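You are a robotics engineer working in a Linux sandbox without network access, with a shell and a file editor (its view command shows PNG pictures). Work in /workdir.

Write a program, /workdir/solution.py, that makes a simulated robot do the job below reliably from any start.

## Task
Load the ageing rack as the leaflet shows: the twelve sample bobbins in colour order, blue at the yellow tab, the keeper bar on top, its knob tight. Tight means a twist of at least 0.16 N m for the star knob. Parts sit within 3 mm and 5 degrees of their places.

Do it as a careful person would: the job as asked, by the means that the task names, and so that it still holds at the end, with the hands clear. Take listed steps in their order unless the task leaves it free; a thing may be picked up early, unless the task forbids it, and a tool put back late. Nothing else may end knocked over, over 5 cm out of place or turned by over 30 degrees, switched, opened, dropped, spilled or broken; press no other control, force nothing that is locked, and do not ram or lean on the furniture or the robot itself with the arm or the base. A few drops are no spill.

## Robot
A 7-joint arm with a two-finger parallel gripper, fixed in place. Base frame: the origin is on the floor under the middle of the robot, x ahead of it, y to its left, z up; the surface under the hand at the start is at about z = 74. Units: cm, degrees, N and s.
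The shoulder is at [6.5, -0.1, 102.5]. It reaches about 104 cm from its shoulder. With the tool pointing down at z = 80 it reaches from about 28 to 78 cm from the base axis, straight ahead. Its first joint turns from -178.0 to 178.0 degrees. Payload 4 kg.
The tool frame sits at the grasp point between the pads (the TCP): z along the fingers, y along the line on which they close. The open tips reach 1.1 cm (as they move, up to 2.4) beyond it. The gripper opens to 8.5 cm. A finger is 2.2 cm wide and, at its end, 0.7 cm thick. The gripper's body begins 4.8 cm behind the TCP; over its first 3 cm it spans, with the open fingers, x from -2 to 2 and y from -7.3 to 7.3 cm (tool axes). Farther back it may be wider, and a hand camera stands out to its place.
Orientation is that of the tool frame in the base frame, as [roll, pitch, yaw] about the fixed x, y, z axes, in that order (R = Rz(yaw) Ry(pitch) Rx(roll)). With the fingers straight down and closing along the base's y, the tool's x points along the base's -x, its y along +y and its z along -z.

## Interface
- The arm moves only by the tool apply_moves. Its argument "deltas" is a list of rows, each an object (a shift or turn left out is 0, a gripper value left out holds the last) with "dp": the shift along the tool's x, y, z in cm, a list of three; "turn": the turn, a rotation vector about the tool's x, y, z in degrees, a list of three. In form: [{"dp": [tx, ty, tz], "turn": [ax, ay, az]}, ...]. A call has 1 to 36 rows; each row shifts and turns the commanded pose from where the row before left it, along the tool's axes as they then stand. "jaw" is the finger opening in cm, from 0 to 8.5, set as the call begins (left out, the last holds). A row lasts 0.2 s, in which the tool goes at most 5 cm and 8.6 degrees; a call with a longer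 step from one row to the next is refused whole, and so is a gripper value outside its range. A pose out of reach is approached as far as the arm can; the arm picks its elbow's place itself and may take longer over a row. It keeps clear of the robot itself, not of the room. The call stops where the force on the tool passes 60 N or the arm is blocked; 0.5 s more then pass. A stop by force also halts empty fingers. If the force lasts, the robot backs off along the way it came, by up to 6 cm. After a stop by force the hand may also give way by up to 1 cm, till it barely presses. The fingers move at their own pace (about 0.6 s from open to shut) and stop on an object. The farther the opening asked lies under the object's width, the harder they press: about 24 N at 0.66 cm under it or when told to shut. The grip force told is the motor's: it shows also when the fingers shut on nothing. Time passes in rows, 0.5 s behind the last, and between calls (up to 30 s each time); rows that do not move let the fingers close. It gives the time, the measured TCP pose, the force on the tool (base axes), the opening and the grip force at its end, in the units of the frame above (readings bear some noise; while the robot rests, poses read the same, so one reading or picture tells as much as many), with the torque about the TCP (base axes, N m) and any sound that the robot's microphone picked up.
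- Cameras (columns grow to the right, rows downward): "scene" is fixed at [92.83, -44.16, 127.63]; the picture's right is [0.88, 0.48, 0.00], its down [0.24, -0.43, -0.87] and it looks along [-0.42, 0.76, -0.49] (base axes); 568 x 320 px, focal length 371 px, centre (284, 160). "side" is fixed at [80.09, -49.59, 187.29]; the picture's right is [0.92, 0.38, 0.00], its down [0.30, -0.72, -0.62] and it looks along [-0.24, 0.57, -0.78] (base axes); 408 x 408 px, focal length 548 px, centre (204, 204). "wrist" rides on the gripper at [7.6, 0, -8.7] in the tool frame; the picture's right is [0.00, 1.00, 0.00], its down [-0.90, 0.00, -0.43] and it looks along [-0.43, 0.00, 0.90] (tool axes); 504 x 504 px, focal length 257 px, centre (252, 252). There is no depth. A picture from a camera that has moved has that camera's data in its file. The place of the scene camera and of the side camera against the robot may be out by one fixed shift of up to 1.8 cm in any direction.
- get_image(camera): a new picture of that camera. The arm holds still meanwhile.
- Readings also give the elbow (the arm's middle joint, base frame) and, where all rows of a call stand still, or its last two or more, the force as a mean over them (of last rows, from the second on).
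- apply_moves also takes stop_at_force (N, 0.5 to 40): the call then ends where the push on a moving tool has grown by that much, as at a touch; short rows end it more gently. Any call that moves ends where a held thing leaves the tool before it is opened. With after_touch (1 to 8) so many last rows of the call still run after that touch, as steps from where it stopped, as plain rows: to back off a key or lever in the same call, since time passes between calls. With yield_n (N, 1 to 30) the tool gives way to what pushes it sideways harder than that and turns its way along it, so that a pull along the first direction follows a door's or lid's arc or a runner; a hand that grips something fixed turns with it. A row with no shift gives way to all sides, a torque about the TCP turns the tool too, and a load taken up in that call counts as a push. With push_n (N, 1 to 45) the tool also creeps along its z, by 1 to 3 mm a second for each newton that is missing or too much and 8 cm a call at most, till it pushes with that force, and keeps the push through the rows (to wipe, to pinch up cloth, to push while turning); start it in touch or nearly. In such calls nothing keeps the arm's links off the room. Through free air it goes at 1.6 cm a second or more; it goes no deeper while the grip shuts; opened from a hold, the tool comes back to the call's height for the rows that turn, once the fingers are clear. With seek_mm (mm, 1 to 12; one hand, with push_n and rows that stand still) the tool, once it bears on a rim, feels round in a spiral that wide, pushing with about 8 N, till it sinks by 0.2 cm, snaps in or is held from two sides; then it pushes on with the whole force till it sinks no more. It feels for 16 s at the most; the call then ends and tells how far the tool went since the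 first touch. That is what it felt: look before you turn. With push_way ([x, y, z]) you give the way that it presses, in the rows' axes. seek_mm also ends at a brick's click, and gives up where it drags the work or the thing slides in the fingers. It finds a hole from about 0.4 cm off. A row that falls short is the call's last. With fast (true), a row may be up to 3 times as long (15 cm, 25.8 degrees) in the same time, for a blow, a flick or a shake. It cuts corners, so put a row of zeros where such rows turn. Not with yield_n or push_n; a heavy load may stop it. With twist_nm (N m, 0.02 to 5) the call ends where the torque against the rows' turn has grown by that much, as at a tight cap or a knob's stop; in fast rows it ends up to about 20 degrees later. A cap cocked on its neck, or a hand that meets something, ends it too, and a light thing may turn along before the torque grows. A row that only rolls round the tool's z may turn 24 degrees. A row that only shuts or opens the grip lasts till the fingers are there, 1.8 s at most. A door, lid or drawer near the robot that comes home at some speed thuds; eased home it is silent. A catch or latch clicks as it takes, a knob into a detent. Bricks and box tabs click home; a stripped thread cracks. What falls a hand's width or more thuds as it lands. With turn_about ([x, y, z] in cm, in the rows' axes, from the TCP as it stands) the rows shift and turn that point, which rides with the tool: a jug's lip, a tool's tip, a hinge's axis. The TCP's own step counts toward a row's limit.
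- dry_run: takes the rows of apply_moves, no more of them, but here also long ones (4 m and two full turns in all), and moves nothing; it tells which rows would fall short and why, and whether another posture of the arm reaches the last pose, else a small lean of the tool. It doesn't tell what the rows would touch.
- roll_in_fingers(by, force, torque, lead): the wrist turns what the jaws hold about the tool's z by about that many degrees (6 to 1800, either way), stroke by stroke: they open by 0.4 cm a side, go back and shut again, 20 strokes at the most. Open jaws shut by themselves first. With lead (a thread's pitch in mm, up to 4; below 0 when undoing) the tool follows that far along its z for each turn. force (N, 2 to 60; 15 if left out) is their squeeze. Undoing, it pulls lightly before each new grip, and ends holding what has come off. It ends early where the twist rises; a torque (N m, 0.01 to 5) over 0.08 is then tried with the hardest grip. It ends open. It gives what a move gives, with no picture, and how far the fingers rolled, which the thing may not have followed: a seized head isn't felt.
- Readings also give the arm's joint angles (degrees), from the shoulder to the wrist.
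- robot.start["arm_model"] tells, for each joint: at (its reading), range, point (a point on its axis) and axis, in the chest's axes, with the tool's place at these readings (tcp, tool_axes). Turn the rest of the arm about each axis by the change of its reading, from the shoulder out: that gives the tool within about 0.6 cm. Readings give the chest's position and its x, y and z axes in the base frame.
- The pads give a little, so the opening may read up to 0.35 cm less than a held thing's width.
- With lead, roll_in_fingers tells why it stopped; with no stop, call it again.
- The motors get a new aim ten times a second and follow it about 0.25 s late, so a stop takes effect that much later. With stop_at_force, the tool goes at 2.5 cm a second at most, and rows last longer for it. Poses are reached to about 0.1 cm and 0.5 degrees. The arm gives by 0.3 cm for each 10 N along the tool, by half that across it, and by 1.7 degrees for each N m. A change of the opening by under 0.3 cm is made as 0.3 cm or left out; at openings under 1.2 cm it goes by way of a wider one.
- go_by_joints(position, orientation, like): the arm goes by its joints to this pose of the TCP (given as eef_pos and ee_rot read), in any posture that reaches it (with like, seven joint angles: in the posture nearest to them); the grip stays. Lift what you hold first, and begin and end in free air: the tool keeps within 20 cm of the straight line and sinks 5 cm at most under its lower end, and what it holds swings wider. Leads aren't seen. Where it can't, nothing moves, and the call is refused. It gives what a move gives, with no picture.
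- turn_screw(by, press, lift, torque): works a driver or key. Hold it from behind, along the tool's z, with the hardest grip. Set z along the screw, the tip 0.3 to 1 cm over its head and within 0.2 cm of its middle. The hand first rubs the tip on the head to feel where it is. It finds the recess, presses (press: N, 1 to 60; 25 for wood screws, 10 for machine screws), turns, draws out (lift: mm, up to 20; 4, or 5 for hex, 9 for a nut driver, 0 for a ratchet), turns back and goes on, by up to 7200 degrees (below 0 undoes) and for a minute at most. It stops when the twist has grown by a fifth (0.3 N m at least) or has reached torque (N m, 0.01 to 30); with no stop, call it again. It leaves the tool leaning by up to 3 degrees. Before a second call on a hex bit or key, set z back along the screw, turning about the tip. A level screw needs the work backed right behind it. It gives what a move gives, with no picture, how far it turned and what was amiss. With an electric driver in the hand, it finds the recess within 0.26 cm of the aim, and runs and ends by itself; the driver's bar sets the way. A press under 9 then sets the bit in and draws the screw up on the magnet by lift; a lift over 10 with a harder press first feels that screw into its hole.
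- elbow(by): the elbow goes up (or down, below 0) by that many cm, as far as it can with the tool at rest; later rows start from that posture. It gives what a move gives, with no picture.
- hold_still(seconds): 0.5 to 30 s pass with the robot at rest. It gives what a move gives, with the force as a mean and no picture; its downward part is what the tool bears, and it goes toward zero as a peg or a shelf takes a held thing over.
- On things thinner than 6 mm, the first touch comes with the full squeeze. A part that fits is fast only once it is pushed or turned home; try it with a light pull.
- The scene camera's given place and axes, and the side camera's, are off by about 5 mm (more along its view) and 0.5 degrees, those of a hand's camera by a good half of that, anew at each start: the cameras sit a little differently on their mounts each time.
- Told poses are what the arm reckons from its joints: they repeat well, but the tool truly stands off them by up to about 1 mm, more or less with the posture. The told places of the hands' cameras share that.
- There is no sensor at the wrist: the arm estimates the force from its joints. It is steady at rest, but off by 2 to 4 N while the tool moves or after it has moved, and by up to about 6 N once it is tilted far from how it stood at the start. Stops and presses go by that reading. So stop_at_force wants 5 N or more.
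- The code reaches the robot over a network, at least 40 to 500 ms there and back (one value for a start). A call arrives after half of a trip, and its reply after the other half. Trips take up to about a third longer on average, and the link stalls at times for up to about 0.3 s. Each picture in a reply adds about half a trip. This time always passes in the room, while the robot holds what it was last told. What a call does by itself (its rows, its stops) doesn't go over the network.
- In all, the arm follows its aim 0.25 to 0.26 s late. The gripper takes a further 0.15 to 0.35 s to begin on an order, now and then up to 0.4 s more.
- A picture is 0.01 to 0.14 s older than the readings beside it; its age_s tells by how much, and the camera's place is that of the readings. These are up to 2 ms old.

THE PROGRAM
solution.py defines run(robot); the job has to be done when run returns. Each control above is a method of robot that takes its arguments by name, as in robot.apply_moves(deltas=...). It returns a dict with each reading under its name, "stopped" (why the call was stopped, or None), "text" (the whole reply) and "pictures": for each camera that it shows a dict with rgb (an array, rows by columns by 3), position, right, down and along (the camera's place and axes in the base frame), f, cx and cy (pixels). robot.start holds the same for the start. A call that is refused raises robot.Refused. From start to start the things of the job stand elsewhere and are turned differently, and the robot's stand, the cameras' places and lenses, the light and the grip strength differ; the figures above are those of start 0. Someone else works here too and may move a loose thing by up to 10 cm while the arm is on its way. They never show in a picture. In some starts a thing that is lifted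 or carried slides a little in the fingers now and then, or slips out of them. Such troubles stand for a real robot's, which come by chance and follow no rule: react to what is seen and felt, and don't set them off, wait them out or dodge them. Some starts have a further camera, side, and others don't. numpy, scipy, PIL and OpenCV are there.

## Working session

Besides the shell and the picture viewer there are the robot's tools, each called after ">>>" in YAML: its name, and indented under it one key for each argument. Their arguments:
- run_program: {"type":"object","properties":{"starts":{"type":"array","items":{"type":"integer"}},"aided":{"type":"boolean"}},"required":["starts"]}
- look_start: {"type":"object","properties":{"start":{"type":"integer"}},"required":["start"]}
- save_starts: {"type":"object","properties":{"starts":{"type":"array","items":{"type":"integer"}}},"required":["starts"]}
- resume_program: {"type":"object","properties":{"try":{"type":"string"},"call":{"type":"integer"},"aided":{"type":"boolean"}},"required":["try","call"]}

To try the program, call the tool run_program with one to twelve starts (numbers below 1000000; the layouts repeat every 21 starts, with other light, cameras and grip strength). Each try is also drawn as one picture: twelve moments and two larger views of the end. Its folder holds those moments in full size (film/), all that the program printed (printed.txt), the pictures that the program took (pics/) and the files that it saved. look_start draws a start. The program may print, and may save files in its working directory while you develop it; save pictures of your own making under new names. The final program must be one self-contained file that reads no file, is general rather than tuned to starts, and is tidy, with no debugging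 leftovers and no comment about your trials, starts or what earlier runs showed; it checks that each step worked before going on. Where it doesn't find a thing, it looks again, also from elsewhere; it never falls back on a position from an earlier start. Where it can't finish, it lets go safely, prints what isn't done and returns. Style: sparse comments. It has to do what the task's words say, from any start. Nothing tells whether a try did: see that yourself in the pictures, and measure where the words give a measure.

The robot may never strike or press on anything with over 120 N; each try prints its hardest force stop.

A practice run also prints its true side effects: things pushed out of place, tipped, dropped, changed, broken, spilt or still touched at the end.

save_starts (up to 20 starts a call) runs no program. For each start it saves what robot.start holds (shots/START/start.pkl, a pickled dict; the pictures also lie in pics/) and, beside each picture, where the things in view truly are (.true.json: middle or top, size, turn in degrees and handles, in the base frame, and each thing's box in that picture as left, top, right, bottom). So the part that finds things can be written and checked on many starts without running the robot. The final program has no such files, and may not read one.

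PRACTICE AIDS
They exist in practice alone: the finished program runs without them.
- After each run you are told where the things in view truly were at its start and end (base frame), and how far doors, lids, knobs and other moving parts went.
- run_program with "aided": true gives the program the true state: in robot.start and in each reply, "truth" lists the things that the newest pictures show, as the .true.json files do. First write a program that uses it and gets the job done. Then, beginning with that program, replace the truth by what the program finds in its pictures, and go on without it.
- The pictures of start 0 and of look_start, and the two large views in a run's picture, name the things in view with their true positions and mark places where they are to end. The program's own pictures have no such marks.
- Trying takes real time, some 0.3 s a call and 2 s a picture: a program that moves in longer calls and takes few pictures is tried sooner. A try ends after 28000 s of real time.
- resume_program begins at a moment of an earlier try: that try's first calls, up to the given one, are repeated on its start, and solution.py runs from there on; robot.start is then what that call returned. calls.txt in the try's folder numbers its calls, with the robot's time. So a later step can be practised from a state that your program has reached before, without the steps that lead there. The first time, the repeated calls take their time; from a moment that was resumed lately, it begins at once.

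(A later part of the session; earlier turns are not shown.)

```bash
cd /workdir && cat src/b_view.py src/c_parts.py
```

```text
# ---------------------------------------------------------------- pictures

def hand_mask(opening):
    """The pixels of the hand camera that the gripper covers."""
    tip, half = tip_reach(opening), opening / 2
    links = [([(half, tip), (half + 0.8, tip), (half, tip - 3.8), (half + 0.8, tip - 3.8)], 1.1),
             ([(half + 0.7, tip - 0.9), (half + 1.4, tip - 2.0), (half + 0.1, tip - 4.4), (half + 3.2, tip - 4.8),
               (half + 3.2, tip - 5.6)], 1.3),
             ([(half + 0.1, tip - 4.1), (half + 1.4, tip - 4.1), (0.5, -7.6), (2.4, -8.0)], 2.0),
             ([(half + 2.0, tip - 4.8), (half + 3.3, tip - 4.8), (5.4, -8.6), (7.4, -8.4)], 1.1),
             ([(0.0, -6.5), (3.2, -6.6), (0.0, -8.6), (4.0, -8.6)], 2.1)]
    axes = np.array([[0, 1, 0], [-0.903, 0, -0.43], [-0.43, 0, 0.903]])
    mask = np.zeros((504, 504), np.uint8)
    for corners, depth in links:
        for side in (-1, 1):
            q = (np.array([(x, side * y, z) for y, z in corners for x in (-depth, depth)]) - CAMERA) @ axes.T
            cv2.fillConvexPoly(mask, cv2.convexHull(np.int32(252 + 256.7 * q[:, :2] / q[:, 2:])), 1)
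    mask[408:] = 1
    return mask


class View:
    """A picture of the hand camera."""

    def __init__(self, picture, opening, mount):
        self.rgb = np.asarray(picture["rgb"], np.float32) / 255
        self.lab = cv2.cvtColor(self.rgb, cv2.COLOR_RGB2Lab)
        self.told = (np.array(picture["position"], float),
                     np.array([picture[k] for k in ("right", "down", "along")], float).T)
        self.f, self.middle = picture["f"], np.array([picture["cx"], picture["cy"]]) - 0.5
        hand = cv2.resize(hand_mask(opening), self.rgb.shape[1::-1], interpolation=cv2.INTER_NEAREST)
        dark = (self.lab[..., 0] < 22).astype(np.uint8)
        hand |= cv2.dilate(hand, disc(14)) & dark if opening > 4.8 or opening < 3 else 0
        self.free = 1 - cv2.dilate(hand, disc(4)).astype(np.float32)
        self.free[:2], self.free[:, :2], self.free[:, -2:] = 0, 0, 0
        self.mount(mount)

    def mount(self, error):
        """Applies the error of the camera's mounting: a shift and a turn in its own axes."""
        position, axes = self.told
        self.position, self.axes = position + axes @ error[:3], axes @ turn(error[3:])

    def project(self, points):
        q = (points - self.position) @ self.axes
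        return self.middle + self.f * q[..., :2] / np.maximum(q[..., 2:], 0.01)

    def scale(self, point):
        return self.f / max(float((point - self.position) @ self.axes[:, 2]), 1.0)

    def sees(self, points):
        return sample(self.free, self.project(points)) > 0.99

    def colours(self, points):
        return sample(self.lab, self.project(points))


def disc(radius):
    return cv2.getStructuringElement(cv2.MORPH_ELLIPSE, (2 * radius + 1, 2 * radius + 1))


def sample(image, pixels, method=cv2.INTER_LINEAR):
    shape = pixels.shape[:-1]
    grid = np.clip(pixels.reshape(-1, 2), -9, 9999).astype(np.float32)
    count = len(grid)
    grid = np.concatenate([grid, np.zeros((-count % 512 or 512, 2), np.float32)]).reshape(-1, 512, 2)
    values = cv2.remap(image, grid, None, method)
    return values.reshape(-1, *image.shape[2:])[:count].reshape(shape + image.shape[2:])


def patch(centre, axes, half_x, half_y, cell):
    """Points of a grid in the plane of the first two axes."""
    x, y = np.meshgrid(np.arange(-round(half_x / cell), round(half_x / cell) + 1) * cell,
                       np.arange(-round(half_y / cell), round(half_y / cell) + 1) * cell)
    return centre + x[..., None] * axes[:, 0] + y[..., None] * axes[:, 1]


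def edge_field(lab, blur, floor):
    """Per pixel the doubled angle of the colour gradient as (cos, sin), fading out below `floor`."""
    smooth = cv2.GaussianBlur(lab, (0, 0), blur)
    gx, gy = (cv2.Sobel(smooth, cv2.CV_32F, *d) / 8 for d in ((1, 0), (0, 1)))
    xx, yy, xy = (gx * gx).sum(2), (gy * gy).sum(2), (gx * gy).sum(2)
    return np.dstack([xx - yy, 2 * xy]) / (xx + yy + floor ** 2)[..., None]


class Plan:
    """The edges that several views agree on in a plane, level unless axes are given."""

    def __init__(self, views, centre, half, cell=0.16, axes=np.eye(3)):
        self.cell, self.points = cell, patch(centre, axes, *np.broadcast_to(half, 2), cell)
        total, squares, seen = 0.0, 0.0, 0.0
        for view in views:
            pixels = view.project(self.points)
            free = cv2.erode(sample(view.free, pixels), disc(2))
            field = edge_field(sample(view.lab, pixels), 0.8, 2.0) * free[..., None]
            total, squares, seen = total + field, squares + (field ** 2).sum(2), seen + free
        self.field = total / np.maximum(seen, 1)[..., None]
        self.agreement = ((total ** 2).sum(2) - squares) / np.maximum(seen * (seen - 1), 2)

    def match(self, points, tangents):
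        """How well a flat outline fits at each place, 1 at best."""
        size = int(np.abs(points[:, :2]).max() / self.cell) + 2
        kernel = np.zeros((2 * size + 1, 2 * size + 1, 2), np.float32)
        column, row = (np.rint(points[:, :2] / self.cell).astype(int) + size).T
        angle = 2 * np.arctan2(tangents[:, 1], tangents[:, 0])
        np.add.at(kernel, (row, column), -np.c_[np.cos(angle), np.sin(angle)] / len(points))
        return sum(cv2.filter2D(self.field[..., k], -1, kernel[..., k], borderType=cv2.BORDER_CONSTANT)
                   for k in range(2))

    def search(self, outline, yaws, least, spacing):
        """The best fits of an outline as (score, centre, yaw), best first."""
        points, tangents = outline
        scores = np.array([self.match(points @ yawed(yaw).T, tangents @ yawed(yaw).T) for yaw in yaws])
        best = scores.max(0)
        peaks = (best > least) & (best == ndimage.maximum_filter(best, int(2 * spacing / self.cell)))
        found = [(float(best[i, j]), self.points[i, j], float(yaws[scores[:, i, j].argmax()]))
                 for i, j in np.argwhere(peaks)]
        return sorted(found, key=lambda item: -item[0])


# ---------------------------------------------------------------- outlines

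def ring(radius, count, z=0.0, x=0.0, lobe=0.0):
    angle = (np.arange(count) + 0.5) * 2 * np.pi / count
    out = np.c_[np.cos(angle), np.sin(angle), np.zeros(count)]
    r, r_dash = radius + lobe * np.cos(5 * angle), -5 * lobe * np.sin(5 * angle)
    tangents = np.cross(UP, out) * r[:, None] + out * r_dash[:, None]
    return out * r[:, None] + [x, 0, z], tangents / np.linalg.norm(tangents, axis=1)[:, None]


def rectangle(half_x, half_y, pitch, z=0.0):
    corners = np.array([[1, -1, 0], [1, 1, 0], [-1, 1, 0], [-1, -1, 0]]) * [half_x, half_y, 0] + UP * z
    sides = []
    for a, b in zip(corners, np.roll(corners, -1, 0)):
        length = np.linalg.norm(b - a)
        t = np.linspace(0.3, length - 0.3, int(length / pitch))[:, None] / length
        sides.append((a + (b - a) * t, np.tile((b - a) / length, (len(t), 1))))
    return joined(*sides)


def joined(*outlines):
    return tuple(np.concatenate(part) for part in zip(*outlines))


class Shape:
    """A part's edges about its middle. Each is (outline, face, outer): the face is +1 above and -1 below,
    and an outer edge also shows from the side."""

    def __init__(self, radius, half, edges):
        self.radius, self.half = radius, half
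        self.points, self.tangents = joined(*[outline for outline, _, _ in edges])
        self.face = np.concatenate([np.full(len(outline[0]), face) for outline, face, _ in edges])
        self.outer = np.concatenate([np.full(len(outline[0]), outer) for outline, _, outer in edges])
        self.top = self.points[self.face > 0], self.tangents[self.face > 0]

    def visible(self, eye):
        rays = unit(eye - self.points)
        from_side = (rays * np.cross(self.tangents, UP)).sum(1) > 0.12
        return (rays[:, 2] * self.face > np.where(self.outer, 0.05, 0.3)) | (self.outer & from_side)


BOBBIN = Shape(BOBBIN_R, BOBBIN_H / 2, [
    (ring(radius, count, face * (BOBBIN_H / 2 - 0.1)), face, outer)
    for face in (1, -1) for radius, count, outer in ((BOBBIN_R, 56, True), (BORE_R, 28, False))])
KNOB = Shape(KNOB_R, KNOB_H / 2, [
    (ring(KNOB_R, 60, 0.95, lobe=KNOB_LOBE), 1, True), (ring(KNOB_R, 60, -0.4, lobe=KNOB_LOBE), -1, True)])
KEEPER = Shape(BAR[1], BAR[2] / 2, [
    edge for face in (1, -1) for edge in [(rectangle(BAR[0], BAR[1], 0.6, face * BAR[2] / 2), face, True)]
    + [(ring(BAR_HOLE_R, 20, face * BAR[2] / 2, x), face, False) for x in (-PIN_X, 0, PIN_X)]])


def find_edges(view, points, tangents, reach):
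    """For each outline point: the nearest strong edge across it, as pixel, normal and strength."""
    pixels = view.project(points)
    along = view.project(points + 0.02 * tangents) - pixels
    along /= np.maximum(np.linalg.norm(along, axis=1, keepdims=True), 1e-9)
    normals = along[:, ::-1] * [1, -1]
    offsets = np.arange(-reach - 1, reach + 1.01, 0.25)
    line = pixels[:, None] + offsets[:, None] * normals[:, None]
    profile = sum(sample(view.lab, line + along[:, None] * k) for k in (-1, 0, 1)) / 3
    slope_ = np.linalg.norm(ndimage.gaussian_filter1d(profile, 2.4, axis=1, order=1, mode="nearest"), axis=2) * 4
    inner = slope_[:, 1:-1]
    peaks = inner * (inner >= slope_[:, :-2]) * (inner > slope_[:, 2:])
    best = (np.sqrt(peaks) * np.exp(-0.5 * (offsets[1:-1] / reach) ** 2)).argmax(1) + 1
    rows = np.arange(len(points))
    a, b, c = slope_[rows, best - 1], slope_[rows, best], slope_[rows, best + 1]
    shift = offsets[best] + 0.125 * np.clip((a - c) / np.minimum(a - 2 * b + c, -1e-6), -1, 1)
    return pixels + shift[:, None] * normals, normals, peaks[rows, best - 1]


def fit_part(views, part, centre, axes, freedom, reach=0.3):
    """Fits a part's edges to the views. The rows of `freedom` are the motions allowed, each a shift and
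    a turn of likely size. Gives centre, axes and the share of the visible outline that lies on edges."""
    freedom, x, support = np.asarray(freedom, float), np.zeros(len(freedom)), 0.0

    def posed(x):
        motion = x @ freedom
        return centre + motion[:3], turn(motion[3:]) @ axes

    for shrink in (1.0, 0.6, 0.35, 0.0, 0.0):
        c, r = posed(x)
        matches = []
        for view in views:
            shown = part.visible((view.position - c) @ r) & view.sees(c + part.points @ r.T)
            if shown.sum() > 8:
                pixels = max(1.5, shrink * reach * view.scale(c))
                points = part.points[shown]
                matches.append((view, points, *find_edges(view, c + points @ r.T, part.tangents[shown] @ r.T, pixels)))
        if not matches:
            return centre, axes, 0.0
        strength = np.concatenate([m[4] for m in matches])
        weight = strength / np.hypot(strength, 4.0)

        def gaps(x):
            c, r = posed(x)
            return np.concatenate([((view.project(c + points @ r.T) - found) * normals).sum(1)
                                   for view, points, found, normals, _ in matches])

        soft = max(0.4, 0.3 * pixels)
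        for _ in range(4):
            gap = gaps(x)
            jacobian = np.array([gaps(x + step) - gap for step in np.eye(len(x)) * 1e-3]).T / 1e-3
            w = weight ** 2 / (1 + (gap / soft) ** 2)
            x = x - np.linalg.solve(jacobian.T * w @ jacobian + np.eye(len(x)), jacobian.T * w @ gap + x)
        support = float(np.mean(np.minimum(strength / 2.5, 1) * (np.abs(gaps(x)) < 0.9)))
    return (*posed(x), support)


def motions(shifts=(), turns=()):
    return np.array([[*v, 0, 0, 0] for v in shifts] + [[0, 0, 0, *v] for v in turns], float)


LEVEL = motions(np.eye(3)[:2])
LEVEL_TURN = motions(np.eye(3)[:2], [UP * 10])
LOOSE = motions(np.eye(3), np.eye(3) * 15)


# ---------------------------------------------------------------- the rack

# Where the ink of each spindle's number has its centre, on the plate.
NUMBERS = SPINDLES + [0, -3.16, 0] + np.array([
    [-0.01, -0.05], [-0.01, -0.03], [0.03, 0.02], [0.05, 0.00], [0.00, 0.03], [-0.02, 0.00],
    [0.01, 0.13], [0.00, 0.01], [0.01, 0.03], [0.07, 0.00], [0.00, -0.03], [0.02, 0.00]]) @ np.eye(3)[:2]


def read_numbers(view, origin, axes):
    """The numbers that show clean in a view, as (index, pixel)."""
    found, cell = [], 0.05
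    for k, place in enumerate(NUMBERS):
        centre = origin + axes @ place
        half_x = 0.78 if k >= 9 else 0.52
        for _ in range(3):
            points = patch(centre, axes, 1.3, 1.0, cell)
            x, y = np.moveaxis((points - centre) @ axes[:, :2], -1, 0)
            inside = (abs(x) < half_x) & (abs(y) < 0.62)
            grey = view.colours(points)[..., 0]
            paper = cv2.morphologyEx(grey, cv2.MORPH_CLOSE, np.ones((13, 13), np.uint8))
            ink = np.clip((paper - grey) / (paper + 2), 0, 1)
            ink = np.clip(ink - 0.25 * ink[inside].max(), 0, 1)
            mass = (ink * inside).sum()
            if mass < 1.5 or not view.sees(points[inside]).all():
                break
            centre = (points * (ink * inside)[..., None]).sum((0, 1)) / mass
        else:
            border = (abs(x) < half_x + 0.16) & (abs(y) < 0.7) & ~inside
            height = np.sqrt((ink * inside * y * y).sum() / mass)
            even = paper[inside | border].min() > 0.72 * paper[inside].max()
            if even and (ink * border).sum() < 0.05 * mass and 0.19 < height < 0.36:
                found.append((k, view.project(centre)))
    return found


def spot_rack(views, centre):
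    """A first pose (origin, yaw) of the rack from its outline and the yellow tab, or None."""
    plan = Plan(views, at_height(centre, TABLE_GUESS + PLATE[2]), 42, 0.25)
    best = None
    for score, origin, yaw in plan.search(rectangle(PLATE[0], PLATE[1], 0.5), np.arange(0, 180, 1.5), 0.35, 3)[:6]:
        for way in (yaw - 180, yaw):
            tab, plate = (patch(origin + yawed(way) @ [x, 4.5, 0], yawed(way), 0.4, 2, 0.4) for x in (-18.5, -16.6))
            yellow = [np.median(v.colours(tab)[..., 2]) - np.median(v.colours(plate)[..., 2])
                      for v in views if v.sees(tab).all()]
            if yellow and np.median(yellow) > 16 and (best is None or score > best[0]):
                best = (score, origin, way)
    return best and best[1:]


def fit_rack(views, origin, yaw, mount):
    """Adjusts the rack's pose and the camera's mounting to the numbers. Also gives how many agree."""
    x = np.r_[mount, origin, yaw]
    for soft in (1.5, 0.5, 0.3):
        for view in views:
            view.mount(x[:6])
        marks = [(view, read_numbers(view, x[6:9], yawed(x[9]))) for view in views]
        marks = [(view, NUMBERS[[k for k, _ in found]], np.array([p for _, p in found]))
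                 for view, found in marks if found]
        if not marks:
            return origin, yaw, mount, 0

        def gaps(x):
            for view in views:
                view.mount(x[:6])
            return np.concatenate([view.project(x[6:9] + places @ yawed(x[9]).T) - pixels
                                   for view, places, pixels in marks])

        def residuals(x):
            gap = gaps(x).ravel()
            robust = np.sign(gap) * np.sqrt(np.log1p((gap / soft) ** 2)) * soft / 0.4
            return np.r_[robust, x[:3] / 0.25, x[3:6] / 0.3, (x[8] - TABLE_GUESS - PLATE[2]) / 0.15]

        x = least_squares(residuals, x).x
    return x[6:9], x[9], x[:6], int((np.linalg.norm(gaps(x), axis=1) < 0.8).sum())



# ---------------------------------------------------------------- colours

# Linear RGB on a scale where the table has TABLE_TINT.
TABLE_TINT = np.array([1.0, 0.88, 0.70])
TINTS = {name: np.array(tint) for name, tint in {
    "blue": (0.0, 0.23, 0.95), "orange": (1.35, 0.29, 0.0), "green": (0.0, 0.57, 0.06), "brown": (0.31, 0.10, 0.01),
    "grey": (0.31, 0.35, 0.39), "white": (1.5, 1.5, 1.5), "red": (1.13, 0.04, 0.0), "black": (0.02, 0.02, 0.02),
    "yellow": (1.65, 1.03, 0.0), "purple": (0.24, 0.12, 0.72), "pink": (1.3, 0.45, 0.68), "teal": (0.07, 0.83, 0.81),
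    "knob": (0.03, 0.03, 0.03)}.items()}


def balanced(view, table):
    """The picture in linear RGB, balanced on points of the table."""
    linear = view.rgb ** 2.2
    shown = table[view.sees(table)]
    level = np.median(sample(linear, view.project(shown)) if len(shown) > 20 else linear[view.free > 0], axis=0)
    return (linear * TABLE_TINT / level).astype(np.float32)


def mismatch(colours, tint, shade=0.65):
    """How far colours lie from a tint that may be shaded or washed out by gloss, in standard deviations."""
    own = tint - tint.mean()
    if np.ptp(tint) > 0.2:
        gain = colours @ own / (own @ own)
    else:
        gain = colours.mean(-1) / tint.mean()
    rest = colours - np.clip(gain, shade, 1.5)[..., None] * tint
    gloss = np.clip(rest.mean(-1), 0, np.clip(2 * gain - 0.5, 0.04, 1.0))
    error = np.linalg.norm(rest - gloss[..., None], axis=-1) / (0.012 + 0.06 * colours.max(-1))
    return np.hypot(error, gloss / (0.15 + 0.7 * np.ptp(tint)))


def likeness(colours, name):
    """Per pixel, how likely it shows the named part rather than the table."""
    own = np.exp(-0.25 * mismatch(colours, TINTS[name], 0.12) ** 2)
    shade = np.clip(colours.mean(-1) / TABLE_TINT.mean(), 0.12, 1.4)[..., None]
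    table = np.linalg.norm(colours - shade * TABLE_TINT, axis=-1) / (0.004 + 0.04 * colours.max(-1))
    return (own * (1 - np.exp(-0.25 * table ** 2))).astype(np.float32)


def top_colour(views, top, radii=(1.2, 1.5)):
    """The colour round a point on a level face, in the view with the least gloss."""
    points = top + joined(*[ring(radius, 24) for radius in radii])[0]
    colours = [np.median(sample(view.tints, view.project(points[shown])), axis=0)
               for view in views for shown in [view.sees(points)] if shown.mean() > 0.6]
    return min(colours, key=min, default=TABLE_TINT)


def has_hole(views, top):
    """Whether a level face has a dark hole at a point."""
    ratios = [top_colour([view], top, (0.05, 0.15)).sum() / top_colour([view], top, (0.7, 0.9)).sum()
              for view in views if view.sees(top[None])[0]]
    return bool(ratios) and np.median(ratios) < 0.5


# ---------------------------------------------------------------- parts

def find_standing(views, centre, half):
    """The middles of the bobbins that stand upright with their middle at the height of `centre`."""
    found = []
    for _, top, _ in Plan(views, centre + UP * BOBBIN.half, half).search(BOBBIN.top, [0], 0.42, 3.4)[:20]:
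        middle, _, support = fit_part(views, BOBBIN, top - UP * BOBBIN.half, np.eye(3), LEVEL)
        if support > 0.55:
            found.append(middle)
    return found


def find_level(views, shape, centre, half, yaws, cell=0.16):
    """Poses (score, middle, axes) of the knob or the bar that lies level with its middle at the height of `centre`."""
    found = []
    for score, top, yaw in Plan(views, centre + UP * shape.half, half, cell).search(shape.top, yaws, 0.3, 3)[:16]:
        middle, axes, support = fit_part(views, shape, top - UP * shape.half, yawed(yaw), LEVEL_TURN)
        found.append((score * support, middle, axes))
    return sorted(found, key=lambda item: -item[0])


def drum_score(views, maps, shape, centres, axes):
    """How well cylinders at many poses agree with the edges and with the part's colour."""
    angle = (np.arange(24) + 0.5) * np.pi / 12
    cos, sin, front = np.cos(angle)[:, None], np.sin(angle)[:, None], np.cos(angle) > 0
    total, count, middle = 0.0, 0.0, centres[:, None]
    for view, (like, field) in zip(views, maps):
        ray = unit(view.position - centres)
        facing = (axes * ray).sum(1)
        near = (axes * np.where(facing < 0, -1, 1)[:, None])[:, None]
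        side = unit(np.cross(near, ray[:, None] + 1e-6))
        out = cos * np.cross(side, near) + sin * side
        along = np.cross(near, out)
        rim, end = out * shape.radius, near * shape.half
        points = middle + np.concatenate([rim + end, rim[:, front] - end, (out * BORE_R + end)[:, ::2]], 1)
        tangents = np.concatenate([along, along[:, front], along[:, ::2]], 1)
        pixels = view.project(points)
        dx, dy = np.moveaxis(unit(view.project(points + 0.05 * tangents) - pixels), -1, 0)
        found = sample(field, pixels)
        edges = (dy * dy - dx * dx) * found[..., 0] - 2 * dx * dy * found[..., 1]
        bore = np.clip(abs(facing) * 2 - 0.4, 0, 1) * (shape is BOBBIN)
        edges = (edges[:, :36].sum(1) + bore * edges[:, 36:].sum(1)) / (36 + 12 * bore)
        flanks = [side * way * 0.88 * shape.radius + end * t for way in (-1, 1) for t in (-0.5, 0, 0.5)]
        outline = np.concatenate([rim[:, ~front] + end, rim[:, front] - end, *flanks], 1)
        core, inner, outer = (sample(like, view.project(middle + outline * k)).mean(1) for k in (0.45, 0.87, 1.17))
        weight = np.clip(sample(view.free, pixels).mean(1) * 2 - 1, 0, 1)
        total, count = total + weight * (edges + inner - outer + 0.4 * core), count + weight
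    return total / np.maximum(count + 0.2, 2.0)


def find_fallen(views, shape, name, centre, half, solids):
    """The best pose of a bobbin or the knob that lies anyhow, as (score, middle, axis)."""
    cell, rng = 0.6, np.random.default_rng(0)
    likes = [likeness(view.tints, name) * view.free for view in views]
    grid = patch(centre, np.eye(3), half, half, cell)[..., None, :] + UP * np.arange(1.0, 10, cell)[:, None]
    total, count = 0.0, 0.0
    for view, like in zip(views, likes):
        pixels = view.project(grid)
        total = total + np.sqrt(sample(cv2.GaussianBlur(like, (0, 0), 0.9 * view.scale(centre)), pixels))
        count = count + sample(view.free, pixels)
    share = total / np.maximum(count + 0.3, 2.3)
    seeds = grid[share > 0.3]
    share = share[share > 0.3]
    if len(seeds):
        free = distances(seeds, solids) > 0.5 * shape.half
        seeds, share = seeds[free], share[free]
    if not len(seeds):
        return 0.0, centre, UP
    picks = rng.choice(len(seeds), 12000, p=share ** 4 / (share ** 4).sum())
    centres, axes = seeds[picks], unit(rng.normal(size=(len(picks), 3)) + UP * rng.choice([0, 0, 9], (len(picks), 1)))
    for blur, keep, spread in ((2.5, 400, 0.4), (2.0, 150, 0.3), (1.5, 50, 0.2), (0.9, 15, 0.1), (0.6, 5, 0.05)):
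        maps = [(cv2.GaussianBlur(like, (0, 0), blur), cv2.GaussianBlur(edge_field(view.lab, 0.8, 2.0), (0, 0), blur))
                for view, like in zip(views, likes)]
        scores = drum_score(views, maps, shape, centres, axes)
        best = np.argsort(np.where(distances(centres, solids) > 0.4 * shape.half, -scores, 9))[:keep]
        centres, axes, scores = centres[best], axes[best], scores[best]
        for _ in range(30):
            new = (centres + rng.normal(size=centres.shape) * spread * rng.random((keep, 1)),
                   unit(axes + rng.normal(size=axes.shape) * spread * 0.7 * rng.random((keep, 1))))
            new_scores = drum_score(views, maps, shape, *new)
            better = new_scores > scores
            centres[better], axes[better], scores[better] = new[0][better], new[1][better], new_scores[better]
    scores[distances(centres, solids) < 0.4 * shape.half] = 0
    return float(scores.max()), centres[scores.argmax()], axes[scores.argmax()]


def find_fallen_bar(views, centre, half):
    """The best pose of the bar at any height, level or not, as (score, middle, axes)."""
    best = (0.0, centre, np.eye(3))
    for height in np.arange(0.8, 8.1, 0.9):
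        plan = Plan(views, centre + UP * height, half, 0.25)
        for _, top, yaw in plan.search(KEEPER.top, np.arange(0, 180, 2), 0.15, 2)[:3]:
            for tilt in ((0, 0, 0), (30, 0, 0), (-30, 0, 0), (0, 7, 0), (0, -7, 0)):
                middle, axes = top - UP * KEEPER.half, yawed(yaw) @ turn(tilt)
                for reach in (1.0, 0.4):
                    middle, axes, support = fit_part(views, KEEPER, middle, axes, LOOSE, reach)
                shown = max(view.sees(middle + KEEPER.points @ axes.T).mean() for view in views)
                best = max(best, (support * min(shown + 0.2, 1), middle, axes), key=lambda item: item[0])
    return best


def find_cards(views, origin, yaw):
    """The leaflet and the colour card behind the rack, each as (foot, yaw, half width, height)."""
    cards, sweeps, cell = [], [], 0.3
    for slant in np.arange(-7.5, 7.6, 2.5):
        axes = yawed(yaw + slant) @ turn([90 - np.degrees(CARD_LEAN), 0, 0])
        for y in np.arange(8, 26, 0.4):
            foot = origin + yawed(yaw) @ [0, y, -PLATE[2]]
            plan = Plan(views, foot + axes[:, 1] * 6, (45, 6), cell, axes)
            sweeps.append((plan.agreement.mean(0), plan.points[0], yaw + slant))
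    usual = np.median([columns for columns, _, _ in sweeps], axis=0)
    taken = np.zeros(len(usual), bool)
    for half, height in CARDS:
        span = int(2 * half / cell)
        means = np.array([ndimage.uniform_filter1d(np.where(taken, -0.1, columns - usual), span, mode="constant")
                          for columns, _, _ in sweeps])
        best, column = np.unravel_index(means.argmax(), means.shape)
        if means.max() > 0.08:
            cards.append((sweeps[best][1][column], sweeps[best][2], half + 1.0, height))
            taken[max(column - span // 2, 0):column + span // 2] = True
    return cards
```

```bash
cd /workdir && cat src/d_job.py | head -420
```

```text
# ---------------------------------------------------------------- the job

class Part:
    """A part, where it was last seen and where it has to sit."""

    def __init__(self, name, shape, seat):
        self.name, self.shape, self.seat = name, shape, seat
        self.centre, self.axes = seat, np.eye(3)
        self.known = self.done = False
        self.tried = []

    def __str__(self):
        return self.name + " bobbin" if self.shape is BOBBIN else self.name

    def see(self, centre, axes=np.eye(3)):
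        self.centre, self.axes, self.known = centre, axes, True

    def tilt(self, axis):
        angle = between(axis, UP)
        return angle if self.shape is KNOB else min(angle, 180 - angle)

    @property
    def level(self):
        return self.tilt(self.axes[:, 2]) < 7

    @property
    def seated(self):
        return self.level and apart(self.centre, self.seat) < 0.4 and abs(self.centre[2] - self.seat[2]) < 0.4

    def solid(self):
        if self.shape is KEEPER:
            return box(self.centre, self.axes, [BAR[0], BAR[1], BAR[2] / 2])
        return drum(self.centre, self.axes, self.shape.radius + (self.shape is KNOB) * KNOB_LOBE, self.shape.half)


class Hold:
    """A part's pose in the tool frame."""

    def __init__(self, part, p, axes, width):
        self.part, self.width = part, width
        self.update(p, axes)

    def update(self, p, axes):
        self.centre, self.axes = (self.part.centre - p) @ axes, axes.T @ self.part.axes
        points = self.centre + self.part.shape.points[::3] @ self.axes.T
        self.spheres = np.vstack([hand_shape(self.width), np.c_[points, np.full(len(points), 0.1)]])

    def follow(self, p, axes):
        self.part.centre, self.part.axes = p + axes @ self.centre, axes @ self.axes


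class Job:
    def __init__(self, robot):
        self.robot, self.arm = robot, Arm(robot)
        self.mount = np.zeros(6)
        self.origin, self.yaw = None, 0.0
        self.parts, self.cards, self.fixtures, self.homes = [], [], [], []
        self.hold = None

    # ------------------------------------------------------------ the room

    def at(self, x, y, z=0.0):
        return self.origin + yawed(self.yaw) @ [x, y, z]

    @property
    def table(self):
        return self.origin[2] - PLATE[2]

    def solids(self, but=None):
        return self.cards + self.fixtures + [part.solid() for part in self.parts if part.known and part is not but]

    def rack_solids(self, but=None):
        axes = yawed(self.yaw)
        return ([box(self.at(-1, 0, -PLATE[2]), axes, [PLATE[0] + 1, PLATE[1], PLATE[2]])]
                + [drum(self.at(x, y), axes, 0.4, SPINDLE_H) for x, y, _ in SPINDLES]
                + [drum(self.at(x, 0), axes, 0.35, PIN_H) for x in (-PIN_X, 0, PIN_X)])

    def balance(self, view):
        local = patch(np.zeros(3), np.eye(3), 46, 13, 1.0).reshape(-1, 3)
        local = local[(abs(local[:, 0]) > PLATE[0] + 3) | (abs(abs(local[:, 1]) - PLATE[1] - 2.5) < 2)]
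        view.tints = balanced(view, at_height(self.origin, self.table) + local @ yawed(self.yaw).T)

    def picture(self):
        view = View(self.robot.get_image(camera="wrist")["pictures"]["wrist"], self.arm.width, self.mount)
        if self.origin is not None:
            self.balance(view)
        return view

    # ------------------------------------------------------------ moving

    def choose(self, options, solids, lifts=(0, 1, 2, 3.5, 6, 9)):
        """The best of options (cost, p, axes, spheres, ...) to come down to from above, or None."""
        best, least = None, np.inf
        for option in sorted(options, key=lambda option: option[0]):
            cost, p, axes, spheres = option[:4]
            if cost >= least:
                break
            poses = [(p + UP * lift, axes) for lift in lifts]
            cost += max(self.arm.strain(*poses[0]), self.arm.strain(*poses[-1]))
            if cost < least:
                gap = clearance(poses, spheres, solids)
                cost += 1.5 * max(1.0 - gap, 0) + 8 * max(0.2 - gap, 0)
                if cost < least:
                    best, least, chosen = option, cost, (round(cost, 2), round(gap, 2))
        note("choose", best and (chosen, self.arm.stance(*best[1:3]).round()))
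        return best

    def travel(self, goal, axes, opening=None):
        """Goes up, across at the lowest height that is clear, and down to a pose."""
        arm, part = self.arm, self.hold and self.hold.part
        spheres = self.hold.spheres if part else hand_shape(max(arm.width, opening or 0))
        margin = 2.2 if part and part.shape is KEEPER else 1.3
        first, last, solids = arm.stance(arm.p, arm.axes), arm.stance(goal, axes), self.solids(but=part)
        hang = max(depth(spheres, arm.axes), depth(spheres, axes))
        reach = (apart(arm.p, arm.shoulder) + apart(goal, arm.shoulder)) / 2
        best, least = None, np.inf
        for height in (5.0, 6.3, 7.9, 9.0, 11.0, 14.0, 19.0, 27.0, 34.0):
            z = max(self.table + height + hang, min(arm.p[2], goal[2]))
            start, end = at_height(arm.p, max(z, arm.p[2])), at_height(goal, max(z, goal[2]))
            middle = (start + end) / 2
            for detour in (None, 0, -8, 8, -16):
                cost = 0.05 * (z - self.table - hang) + (0 if detour is None else 0.2 + 0.01 * abs(detour))
                if cost >= least:
                    continue
                stops = [(start, first), (end, last)]
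                if detour is not None:
                    place = at_height(arm.shoulder + flat(arm.azimuth(middle)) * (reach + detour), middle[2])
                    stops.insert(1, (place, (first + last) / 2))
                poses = glide(stops, 1.5)
                cost += np.mean([min(arm.strain(*pose), 30) for pose in poses[::2]])
                if cost < least:
                    gap = clearance(poses, spheres, solids)
                    cost += 4 * max(margin - gap, 0)
                    if cost < least:
                        best, least, chosen = stops, cost, (round(cost, 2), round(gap, 2), height, detour)
        note("travel", chosen)
        poses = [(best[0][0], arm.axes)] * 2 + glide(best, 3.0 if part else 3.9) + [(best[-1][0], axes), (goal, axes)]
        if best[0][0][2] > arm.p[2] + 0.1:
            self.moved(arm.shift(best[0][0] - arm.p, step=2.0))
        self.moved(arm.follow(poses[2:], **({} if opening is None else {"jaw": float(opening)})))

    def moved(self, completed=True):
        """Checks the move just made, and that what was held still is."""
        if self.hold:
            self.hold.follow(*self.arm.measured())
            if self.arm.width < self.hold.width - 0.7:
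                self.hold = None
                raise Retry("it slipped out of the fingers")
        if not completed:
            raise Retry("the arm was held up")

    def view_from(self, eye, head, lean):
        """A picture with the camera at or near a point."""
        outward, spheres = flat(self.arm.azimuth(eye)), hand_shape(8.5)
        options = []
        for shift in (0, 3, -4, 6, -8, -13, -19):
            for more_head in (0, -30, 30, -60, 60):
                for more_lean in (0, -8, 10, -16, 20):
                    axes = attitude(head + more_head, lean + more_lean)
                    cost = 0.07 * abs(shift) + 0.012 * abs(more_head) + 0.02 * abs(more_lean)
                    options.append((cost, eye + outward * shift - axes @ CAMERA, axes, spheres + [0, 0, 0, 1.5]))
        best = self.choose(options, self.solids(), (0,))
        if best is None:
            return []
        self.travel(best[1], best[2], 8.5)
        self.arm.raise_elbow()
        return [self.picture()]

    def views_round(self, point):
        x, y, _ = (point - self.origin) @ yawed(self.yaw)
        return [view for dx, dy in ((-8, -10), (8, -10), (7, 2), (-7, 2))
                for view in self.view_from(self.at(x + dx, min(y + dy, 12), 27), self.yaw + 90, LEAN)]

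    # ------------------------------------------------------------ finding

    def find_rack(self):
        arm = self.arm
        arm.follow([(at_height(arm.p, max(arm.p[2], TABLE_GUESS + 36)), arm.axes)], jaw=8.5)
        for radius, azimuth in ((42, 35), (44, 10), (44, 60), (50, 35), (44, -20), (44, 90)):
            arm.by_joints(at_height(arm.shoulder + flat(azimuth) * radius, TABLE_GUESS + 38), azimuth, 30)
            views = [self.picture()]
            found = spot_rack(views, arm.shoulder + flat(azimuth) * (radius + 7))
            if found is None:
                continue
            self.origin, self.yaw = found
            for x in np.arange(-42, 43, 14):
                views += self.view_from(self.at(x, -8, 39), self.yaw + 90, 30)
            if self.measure_rack(views) >= 8:
                return views
        raise Failed("the rack was not found")

    def measure_rack(self, views):
        self.origin, self.yaw, self.mount, count = fit_rack(views, self.origin, self.yaw, self.mount)
        for view in views:
            view.mount(self.mount)
            self.balance(view)
        note("rack", self.origin.round(2), round(self.yaw, 2), self.mount.round(2), count)
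        return count

    def survey(self):
        wide = self.find_rack()
        self.cards = [wedge(*card) for card in find_cards(wide, self.origin, self.yaw)]
        self.fixtures = self.rack_solids()
        close = []
        for x, y, z, head, lean in ((9, 0, 23, 160, LEAN), (0, 5, 24, 90, 0), (2, -1, 30, 0, LEAN),
                                    (-12, -1, 20, 0, LEAN), (-2, -1, 20, 0, LEAN), (8, -1, 20, 0, LEAN)):
            close += self.view_from(self.at(x, y, z), self.yaw + head, lean)
        if self.measure_rack(wide + close) < 20:
            raise Failed("the rack could not be measured")
        self.fixtures = self.rack_solids()
        self.parts = [Part(name, BOBBIN, self.at(x, y, BOBBIN_H / 2)) for name, (x, y, _) in zip(ORDER, SPINDLES)]
        self.parts += [Part("keeper bar", KEEPER, self.at(0, 0, BOBBIN_H + BAR[2] / 2)),
                       Part("knob", KNOB, self.at(0, 0, BOBBIN_H + BAR[2] + KNOB_H / 2))]
        bar, knob = self.parts[-2:]
        self.note_bobbins(wide, self.origin, 54)
        self.homes = [part.centre for part in self.parts if part.known]
        rest = at_height(self.origin, self.table + BAR_REST + KEEPER.half)
        for score, centre, axes in find_level(wide, KEEPER, rest, 40, np.arange(0, 180, 1.5), 0.25)[:1]:
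            if score > 0.55:
                bar.see(centre, axes)
                self.fixtures += [box(centre + axes @ [x, 0, -1.6], axes, halves) for x, halves in
                                  ((-7.5, [0.9, 3.3, 2.0]), (0, [7.5, 0.9, BAR_REST]), (7.5, [0.9, 3.3, 2.0]))]
        self.note_knob(wide, self.origin, 50)
        note("found", [(p.name, p.known and ((p.centre - self.origin) @ yawed(self.yaw)).round(1).tolist()) for p in self.parts])

    def note_bobbins(self, views, centre, half):
        """Takes in the loose bobbins that stand on the table in the views; gives those seen."""
        loose = [part for part in self.parts if part.shape is BOBBIN and not part.done]
        others = self.cards + self.fixtures + [part.solid() for part in self.parts if part.known and part not in loose]
        found = [middle for middle in find_standing(views, at_height(centre, self.table + BOBBIN.half), half)
                 if distances(middle[None], others)[0] > 1.0]
        if not found or not loose:
            return []
        costs = np.array([[min(mismatch(top_colour(views, middle + UP * BOBBIN.half), TINTS[part.name]), 8)
                           for part in loose] for middle in found])
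        gaps = np.array([[apart(middle, part.centre) if part.known else np.nan for part in loose] for middle in found])
        costs += np.where(gaps < 1.0, -6, 0) + np.where(gaps > 14, 6, 0)
        seen = []
        for i, k in zip(*linear_sum_assignment(costs)):
            note("  bobbin", loose[k].name, round(costs[i, k], 1), round(gaps[i, k], 2))
            if costs[i, k] < 4.5:
                loose[k].see(found[i])
                seen.append(loose[k])
        return seen

    def note_knob(self, views, centre, half):
        knob = self.parts[-1]
        others = self.solids(but=knob)
        for score, middle, axes in find_level(views, KNOB, at_height(centre, self.table + KNOB.half), half,
                                              np.arange(0, 72, 9)):
            top = middle + UP * KNOB.half
            note("  knob", round(score, 2), middle.round(1), top_colour(views, top, (0.7, 1.2)).round(2))
            if (score > 0.4 and distances(middle[None], others)[0] > 1.0 and not has_hole(views, top)
                    and mismatch(top_colour(views, top, (0.7, 1.2)), TINTS["knob"]) < 4):
                knob.see(middle, axes)
                return True
        return False

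    def search(self, part):
        """Looks for a part that may lie anyhow: where it was last, then all over the table."""
        part.known = False
        self.arm.rest(8)
        for place in [part.centre] + [self.at(x, y) for x, y in ((0, 0), (-28, -4), (28, -4), (-36, 14), (36, 14),
                                                                (0, 14), (-52, -4))]:
            for _ in range(3):
                views = self.views_round(place)
                if len(views) < 2:
                    break
                self.note_bobbins(views, place, 26)
                if not part.known:
                    self.find_in(views, part, at_height(place, self.table))
                if not part.known or apart(part.centre, place) < 9:
                    break
                place, part.known = part.centre, False
            if part.known:
                return
        raise Failed(f"the {part} was not found")

    def find_in(self, views, part, place):
        floor = box(place - UP * 5, np.eye(3), [999, 999, 5])
        if part.shape is KEEPER:
            score, centre, axes = find_fallen_bar(views, place, 24)
            note("search", part.name, round(score, 2), centre.round(1), axes.round(2).tolist())
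            if score > 0.6:
                part.see(centre, axes)
            return
        others = [solid for solid in self.solids(but=part) if solid not in self.fixtures[1:16]] + [floor]
        score, centre, axis = find_fallen(views, part.shape, part.name, place, 25, others)
        note("search", part.name, round(score, 2), centre.round(1), axis.round(2))
        if score < 0.9:
            return
        if abs(axis[2]) > 0.5:
            axis = axis * np.sign(axis[2])
        elif axis @ part.axes[:, 2] < 0:
            axis = -axis
        axes = tipped(axis)
        if axis[2] > np.cos(np.radians(20)):
            fits = [fit_part(views, part.shape, centre, axes @ yawed(yaw), LOOSE)
                    for yaw in ((0, 24, 48) if part.shape is KNOB else (0,))]
            centre, axes, _ = max(fits, key=lambda fit: fit[2])
        if part.shape is KNOB and axis[2] > 0.5 and has_hole(views, centre + axes[:, 2] * KNOB.half):
            axes = axes @ turn([180, 0, 0])
        part.see(centre, axes)
        if part.level and part.tilt(axes[:, 2]) < 4:
            part.axes = yawed(bearing(axes[:, 0]))
        note("  ->", part.centre.round(2), round(part.tilt(part.axes[:, 2]), 1))

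    def confirm(self, part, view):
        """Checks in a view that a part is where it was, or close by on the table."""
        before = part.centre
        on_table = part.level and abs(before[2] - self.table - part.shape.half) < 0.4
        if on_table and part.shape is BOBBIN:
            found = part in self.note_bobbins([view], before, 15)
        elif on_table and part.shape is KNOB:
            found = self.note_knob([view], before, 14)
        elif part.shape is KEEPER:
            centre, axes, support = fit_part([view], KEEPER, before, part.axes, motions(np.eye(3)[:2], [UP * 2]), 0.5)
            found = support > 0.6
            if found:
                part.see(centre, axes)
        else:
            core = view.project(before + ring(1.0, 20)[0])
            found = sample(likeness(view.tints, part.name), core).mean() > 0.25
        if not found:
            raise Retry("it is no longer there")
        return apart(part.centre, before) < 0.5

    # ------------------------------------------------------------ taking and leaving

    def righting(self, part, axis):
        """The lean at which a part with this axis in the tool frame is set down best, and its tilt then."""
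        leans = np.arange(-30, 60.1, 2.5)
        up = np.c_[np.sin(np.radians(leans)), np.zeros(len(leans)), -np.cos(np.radians(leans))]
        cos = up @ axis if part.shape is KNOB else abs(up @ axis)
        tilts = np.degrees(np.arccos(np.clip(cos, -1, 1)))
        best = (tilts + 0.01 * abs(leans - LEAN)).argmin()
        return leans[best], tilts[best]

    def grasps(self, part):
        """Ways to take a part, as (cost, p, axes, spheres, opening, fit to go straight to the rack)."""
        axis = part.axes[:, 2]
        if part.shape is KEEPER:
            frame = part.axes @ (np.eye(3) if axis[2] > 0 else turn([180, 0, 0]))
            for head in (0, 180):
                axes = frame @ attitude(head, LEAN)
                turned = abs(wrap(bearing(axes[:, 0]) - self.yaw))
                for along in (0, 1.5, -1.5, 3, -3, 5, -5):
                    for opening in (6.6, 5.4):
                        p = part.centre + frame @ yawed(head) @ [along - 0.3, 0, 1.77]
                        yield 0.003 * turned + 0.25 * abs(along) + 0.3 * (opening < 6), p, axes, opening, True
            return
        closings = [(y, 2 * part.shape.radius) for y in ring(1, 36)[0] @ part.axes.T]
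        if not part.level:
            closings += [(axis, 2 * part.shape.half), (-axis, 2 * part.shape.half)]
        for y, width in closings:
            if abs(y[2]) > 0.65:
                continue
            z = unit(y * y[2] - UP)
            for lean in (LEAN, 15, 35, 45, 0, -15, -30):
                axes = np.c_[np.cross(y, z), y, z] @ turn([0, lean, 0])
                azimuth = self.arm.azimuth(part.centre)
                cost = 0.002 * abs(wrap(bearing(axes[:, 0]) - azimuth + 30)) + 1.5 * y[2] ** 2
                best_lean, reach = (0, 1.7) if part.shape is KNOB else (LEAN, 1.1)
                direct = part.level and (lean == 0 if part.shape is KNOB else lean > 0)
                if part.level:
                    cost += 0.03 * abs(lean - best_lean) + 2 * (not direct)
                else:
                    tilt = self.righting(part, axis @ axes)[1]
                    cost += 0.025 * tilt + 1.5 * (tilt > 27) + 5 * (tilt > 110) + 0.004 * abs(lean)
                for higher in (0, 0.5):
                    p = part.centre + (UP if part.level else -axes[:, 2]) * (reach + higher)
                    for extra in (2.2, 1.0):
                        yield cost + higher + 0.3 * (extra < 2), p, axes, width + extra, direct

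    def plan_grasp(self, part):
        options, shapes, closed = [], {}, hand_shape(2 * part.shape.radius)
        for cost, p, axes, opening, direct in self.grasps(part):
            if opening not in shapes:
                shapes[opening] = np.vstack([hand_shape(opening), closed[closed[:, 2] > 0]])
            p = at_height(p, max(p[2], self.table + 0.12 + depth(shapes[opening], axes)))
            cost += 1.5 * sum(np.trace(axes.T @ tried) > 2.85 for tried in part.tried)
            options.append((cost, p, axes, shapes[opening], opening, direct))
        best = self.choose(options, self.solids(but=part))
        if best is None:
            raise Failed(f"the {part} is out of reach")
        return best[1], best[2], best[4], best[5]

    def pick(self, part):
        """Takes a part; tells whether it is held so that it can go straight to the rack."""
        arm = self.arm
        for _ in range(5):
            p, axes, opening, direct = self.plan_grasp(part)
            offset = p - part.centre
            self.travel(p + UP * 8.5, axes, opening)
            arm.raise_elbow()
            if not self.confirm(part, self.picture()):
                continue
            self.moved(arm.aim(part.centre + offset + UP * 4, axes))
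            if self.confirm(part, self.picture()):
                break
        else:
            raise Retry("it keeps moving")
        p = part.centre + offset
        arm.aim(p, axes, step=1.0, stop_at_force=8)
        if arm.measured()[0][2] > p[2] + 0.6:
            part.tried.append(axes)
            raise Retry("a finger met something")
        arm.grip(0)
        widths = (2 * part.shape.radius, 2 * part.shape.half) if not part.level else (2 * part.shape.radius,)
        if not any(-0.75 < arm.width - width < 0.35 for width in widths):
            part.tried.append(axes)
            arm.grip(opening)
            raise Retry("the fingers missed it")
        p, axes = arm.measured()
        part.centre = part.centre - axes[:, 1] * ((part.centre - p) @ axes[:, 1])
        self.hold = Hold(part, p, axes, arm.width)
        return direct
```

```bash
cd /workdir && cat src/d_job.py | tail -n +421; cat src/z_trace.py
```

```text
    def release(self):
        part = self.hold.part
        self.moved()
        self.arm.grip(self.hold.width + 0.9)
        self.hold = None
        self.moved(self.arm.shift(UP * 8, step=2.0))
        return part

    def set_down(self):
        """Puts what is held on a free spot of the table, as nearly upright as the arm can turn it."""
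        arm, hold = self.arm, self.hold
        part = hold.part
        lean, tilt = self.righting(part, hold.axes[:, 2])
        if 27 < tilt < 75:
            lean = min((-30, 0, 30, 60), key=lambda l: abs((attitude(0, l) @ hold.axes)[2, 2]))
        spheres = np.vstack([hold.spheres, hand_shape(hold.width + 0.9)])
        room = hold.centre + ring(5.0, 10)[0] @ attitude(0, lean)
        spheres = np.vstack([spheres, np.c_[room, np.full(len(room), 1.0)]])
        spots = self.homes + [(home + self.origin) / 2 + flat(bearing(home - self.origin)) * 11 for home in self.homes]
        options = []
        for spot in spots:
            edge = max(-12 - ((spot - self.origin) @ yawed(self.yaw))[1], 0)
            for head in arm.azimuth(spot) + np.arange(-90, 91, 15):
                axes = attitude(head, lean)
                p = at_height(spot - axes @ hold.centre, self.table + depth(spheres[:-10], axes))
                cost = 0.02 * apart(spot, arm.p) + 0.2 * edge + 0.1 * max(apart(spot, arm.shoulder) - 64, 0)
                options.append((cost + 0.002 * swing(axes, arm.axes), p, axes, spheres))
        best = self.choose(options, self.solids(but=part))
        if best is None:
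            raise Failed(f"there is no room to set the {part} down")
        self.travel(best[1] + UP * 5, best[2])
        arm.shift(-UP * 5.3, step=0.5, stop_at_force=7)
        self.release()
        part.tried = []

    def look_in_hand(self):
        """Measures how the held part sits in the fingers; tells whether that succeeded."""
        arm, hold = self.arm, self.hold
        part, view = hold.part, self.picture()
        self.moved()
        p, axes = arm.measured()
        across = axes[:, 1]
        along = np.cross(UP, across)
        shifts = [along * (0.15 if part.shape is KNOB else 0.5), across * 0.15, UP * 0.5]
        spins = [UP * 3] if part.shape is not BOBBIN else []
        starts = [(part.centre + along * a - UP * down, part.axes @ yawed(yaw))
                  for down in (0, 0.6, 1.2) for a in (0, -0.5, 0.5)
                  for yaw in ((0, 24, 48) if part.shape is KNOB else (0,))]
        fits = [fit_part([view], part.shape, *start, motions(shifts, spins)) for start in starts]
        centre, posed, support = max(fits, key=lambda fit: fit[2] - 0.08 * np.linalg.norm(fit[0] - part.centre))
        fits = [fit_part([view], part.shape, centre, turn(across * pitch) @ posed, motions(shifts, spins + [across * 8]))
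                for pitch in (0, -6, 6, -14, 14)]
        free = max(fits, key=lambda fit: fit[2] - 0.002 * swing(fit[1], posed))
        note("in hand", part.name, ((centre - part.centre) @ np.c_[along, across, UP]).round(2), round(support, 2),
             "free", ((free[0] - part.centre) @ np.c_[along, across, UP]).round(2), round(part.tilt(free[1][:, 2]), 1), round(free[2], 2))
        if part.shape is KEEPER or (free[2] > support + 0.1 and part.tilt(free[1][:, 2]) > 4):
            centre, posed, support = free
        if support < 0.5:
            return False
        part.see(centre, posed)
        hold.update(p, axes)
        return True

    # ------------------------------------------------------------ fitting

    def carry_to_rack(self, part, heads, height):
        """Brings the held part over its seat."""
        hold = self.hold
        lean = self.arm.stance(self.arm.p, self.arm.axes)[1]
        spheres, options = hand_shape(hold.width + 0.9), []
        for cost, head in heads:
            axes = attitude(self.yaw + head, lean)
            options.append((cost, part.seat - axes @ hold.centre, axes, spheres))
        best = self.choose(options, self.solids(but=part), (0, 1.5, 3, 5))
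        if best is None:
            raise Failed(f"the place of the {part} is out of reach")
        self.travel(best[1] + UP * height, best[2])

    def over_seat(self, part, height, nudge=np.zeros(3)):
        """Sets the held part upright right over its seat."""
        axes = self.arm.measured()[1]
        righted = tipped(part.axes[:, 2] * np.sign(part.axes[2, 2])).T
        if part.shape is KEEPER:
            righted = yawed(wrap(self.yaw - bearing((righted @ part.axes)[:, 0]), 180)) @ righted
        axes = righted @ axes
        self.moved(self.arm.aim(part.seat + nudge + UP * height - axes @ self.hold.centre, axes, step=1.0))

    def lower(self, part, to):
        """Lowers the held part till it bears; gives how far it then is above the height `to`."""
        self.arm.shift(UP * (to - 0.25 - part.centre[2]), step=0.4, stop_at_force=7)
        self.moved()
        return part.centre[2] - to

    def slide_on(self, part, height):
        """Slides the held bobbin or bar down its spindle or pins; tells whether it went all the way."""
        for nudge in np.array([[0, 0, 0], [0, 0, 0], [0, -0.12, 0], [0.12, 0, 0], [0, 0.12, 0], [-0.12, 0, 0]]):
            for _ in range(3):
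                if not self.look_in_hand() or part.tilt(part.axes[:, 2]) > 20:
                    return False
                askew = part.tilt(part.axes[:, 2]) > 1.5 or part.centre[2] < part.seat[2] + height - 0.5
                self.over_seat(part, height, yawed(self.yaw) @ nudge)
                if not askew or part.shape is BOBBIN:
                    break
            left = self.lower(part, part.seat[2])
            note("slide on", part.name, round(left, 2))
            if left < 0.5:
                return True
            self.moved(self.arm.shift(UP * (height - left), step=1.0))
        return False

    def check_seated(self, part):
        view = self.picture()
        axes = yawed(self.yaw) if part.shape is KEEPER else np.eye(3)
        centre, axes, support = fit_part([view], part.shape, part.seat, axes, motions(np.eye(3) * 0.5))
        part.see(centre, axes)
        note("seated?", part.name, (centre - part.seat).round(2), round(support, 2))
        if support < 0.5 or not part.seated:
            raise Retry("it doesn't sit on its place")

    def load_bobbin(self, part):
        heads = [(0.003 * abs(head) + 0.5 * (abs(head) > 90), head) for head in (0, 10, -10, 20, -20, 30, 170, 180, 160)]
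        self.carry_to_rack(part, heads, SPINDLE_H + 1.4)
        if not self.slide_on(part, SPINDLE_H + 0.7):
            raise Retry("it would not go on its spindle")
        self.release()
        self.check_seated(part)

    def load_bar(self, part):
        height = PIN_H - BOBBIN_H + 0.7
        self.carry_to_rack(part, [(0, 0), (1, 180)], height + 1.6)
        if not self.slide_on(part, height):
            raise Retry("it would not go on the pins")
        self.release()
        self.check_seated(part)

    def load_knob(self, part):
        arm = self.arm
        touch = self.origin[2] + PIN_H + KNOB.half
        height = touch - part.seat[2]
        self.carry_to_rack(part, [(0.003 * abs(head - 90), head) for head in range(30, 151, 15)], height + 1.5)
        if self.look_in_hand() and not part.level:
            raise Retry("it sits askew in the fingers")
        self.over_seat(part, height + 0.7)
        left = self.lower(part, touch - 0.6)
        note("knob on stud", round(left, 2))
        arm.rest(3, push_n=6)
        self.moved()
        self.hold = None
        self.tighten(part)

    def tighten(self, part):
        arm, rolled, tight = self.arm, 0.0, False
        while not tight and rolled < 4000:
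            arm.call("roll_in_fingers", by=720, lead=1.25, torque=TORQUE, force=20)
            turned = abs(arm.reading["fingers rolled"])
            tight = "twist" in (arm.reading["stopped"] or "") and turned < 30
            rolled += max(turned, 200)
        self.moved(arm.shift(UP * 8, step=2.0))
        views = self.views_round(part.seat)
        fits = [fit_part(views, KNOB, part.seat + UP * dz, yawed(yaw), LOOSE) for yaw in (0, 24, 48) for dz in (0, 0.8)]
        centre, axes, support = max(fits, key=lambda fit: fit[2])
        part.see(centre, axes)
        note("knob", rolled, tight, (centre - part.seat).round(2), round(support, 2), round(part.tilt(axes[:, 2]), 1))
        if not tight or support < 0.5 or not part.seated:
            raise Retry("it is not tight on the bar")

    def fit(self, part):
        load = {BOBBIN: self.load_bobbin, KEEPER: self.load_bar, KNOB: self.load_knob}[part.shape]
        for _ in range(12):
            try:
                if self.hold:
                    self.set_down()
                    part.known = False
                if not part.known:
                    self.search(part)
                    if part.seated and part.shape is not KNOB:
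                        break
                if self.pick(part):
                    load(part)
                    break
            except Retry as trouble:
                print(f"{part}: {trouble}; trying again")
                note("RETRY", part.name, trouble)
                part.known = False
        else:
            raise Failed(f"the {part} could not be fitted")
        part.done = True

    def withdraw(self):
        if self.hold:
            try:
                self.set_down()
            except (Failed, Retry):
                if self.hold:
                    self.arm.shift(UP * (self.table + 1 - self.arm.p[2]), step=1.0, stop_at_force=7)
                    self.arm.grip(self.hold.width + 0.9)
        if self.origin is not None:
            self.arm.shift(UP * max(self.table + 24 - self.arm.p[2], 0), step=2.0)

    def work(self):
        try:
            self.survey()
            for part in self.parts:
                self.fit(part)
        except (Failed, Retry, self.robot.Refused) as trouble:
            left = [str(part) for part in self.parts if not part.done] or ["all parts"]
            print(f"Stopped: {trouble}. Not fitted: {', '.join(left)}.")
        else:
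            print("The rack is loaded and its knob is tight.")
        self.withdraw()


def run(robot):
    Job(robot).work()


TRACE = open("trace.txt", "w")


def note(*words):
    print(*words, file=TRACE, flush=True)


def trace(arm, options):
    l = arm.reading
    p, R = arm.measured()
    skip = ('clock','eef_pos','ee_rot','contact_force','moment','gripper_width','grip_force','joint angles','elbow','chest position','chest axes',"joints allow a turn about the tool's z of", 'mean force')
    extra = [x[:200] for x in l['text'].split('\n') if x.split(':')[0] not in skip]
    note('  .', l['clock'], arm.p.round(2), 'hl', np.round(arm.stance(arm.p, arm.axes)), 'err', (p - arm.p).round(2), Rotation.from_matrix(R @ arm.axes.T).as_rotvec(degrees=True).round(1),
          'q', np.round(l['joint angles']).astype(int), 'F', l['contact_force'], 'w', l['gripper_width'], l['grip_force'], options, *extra)
```

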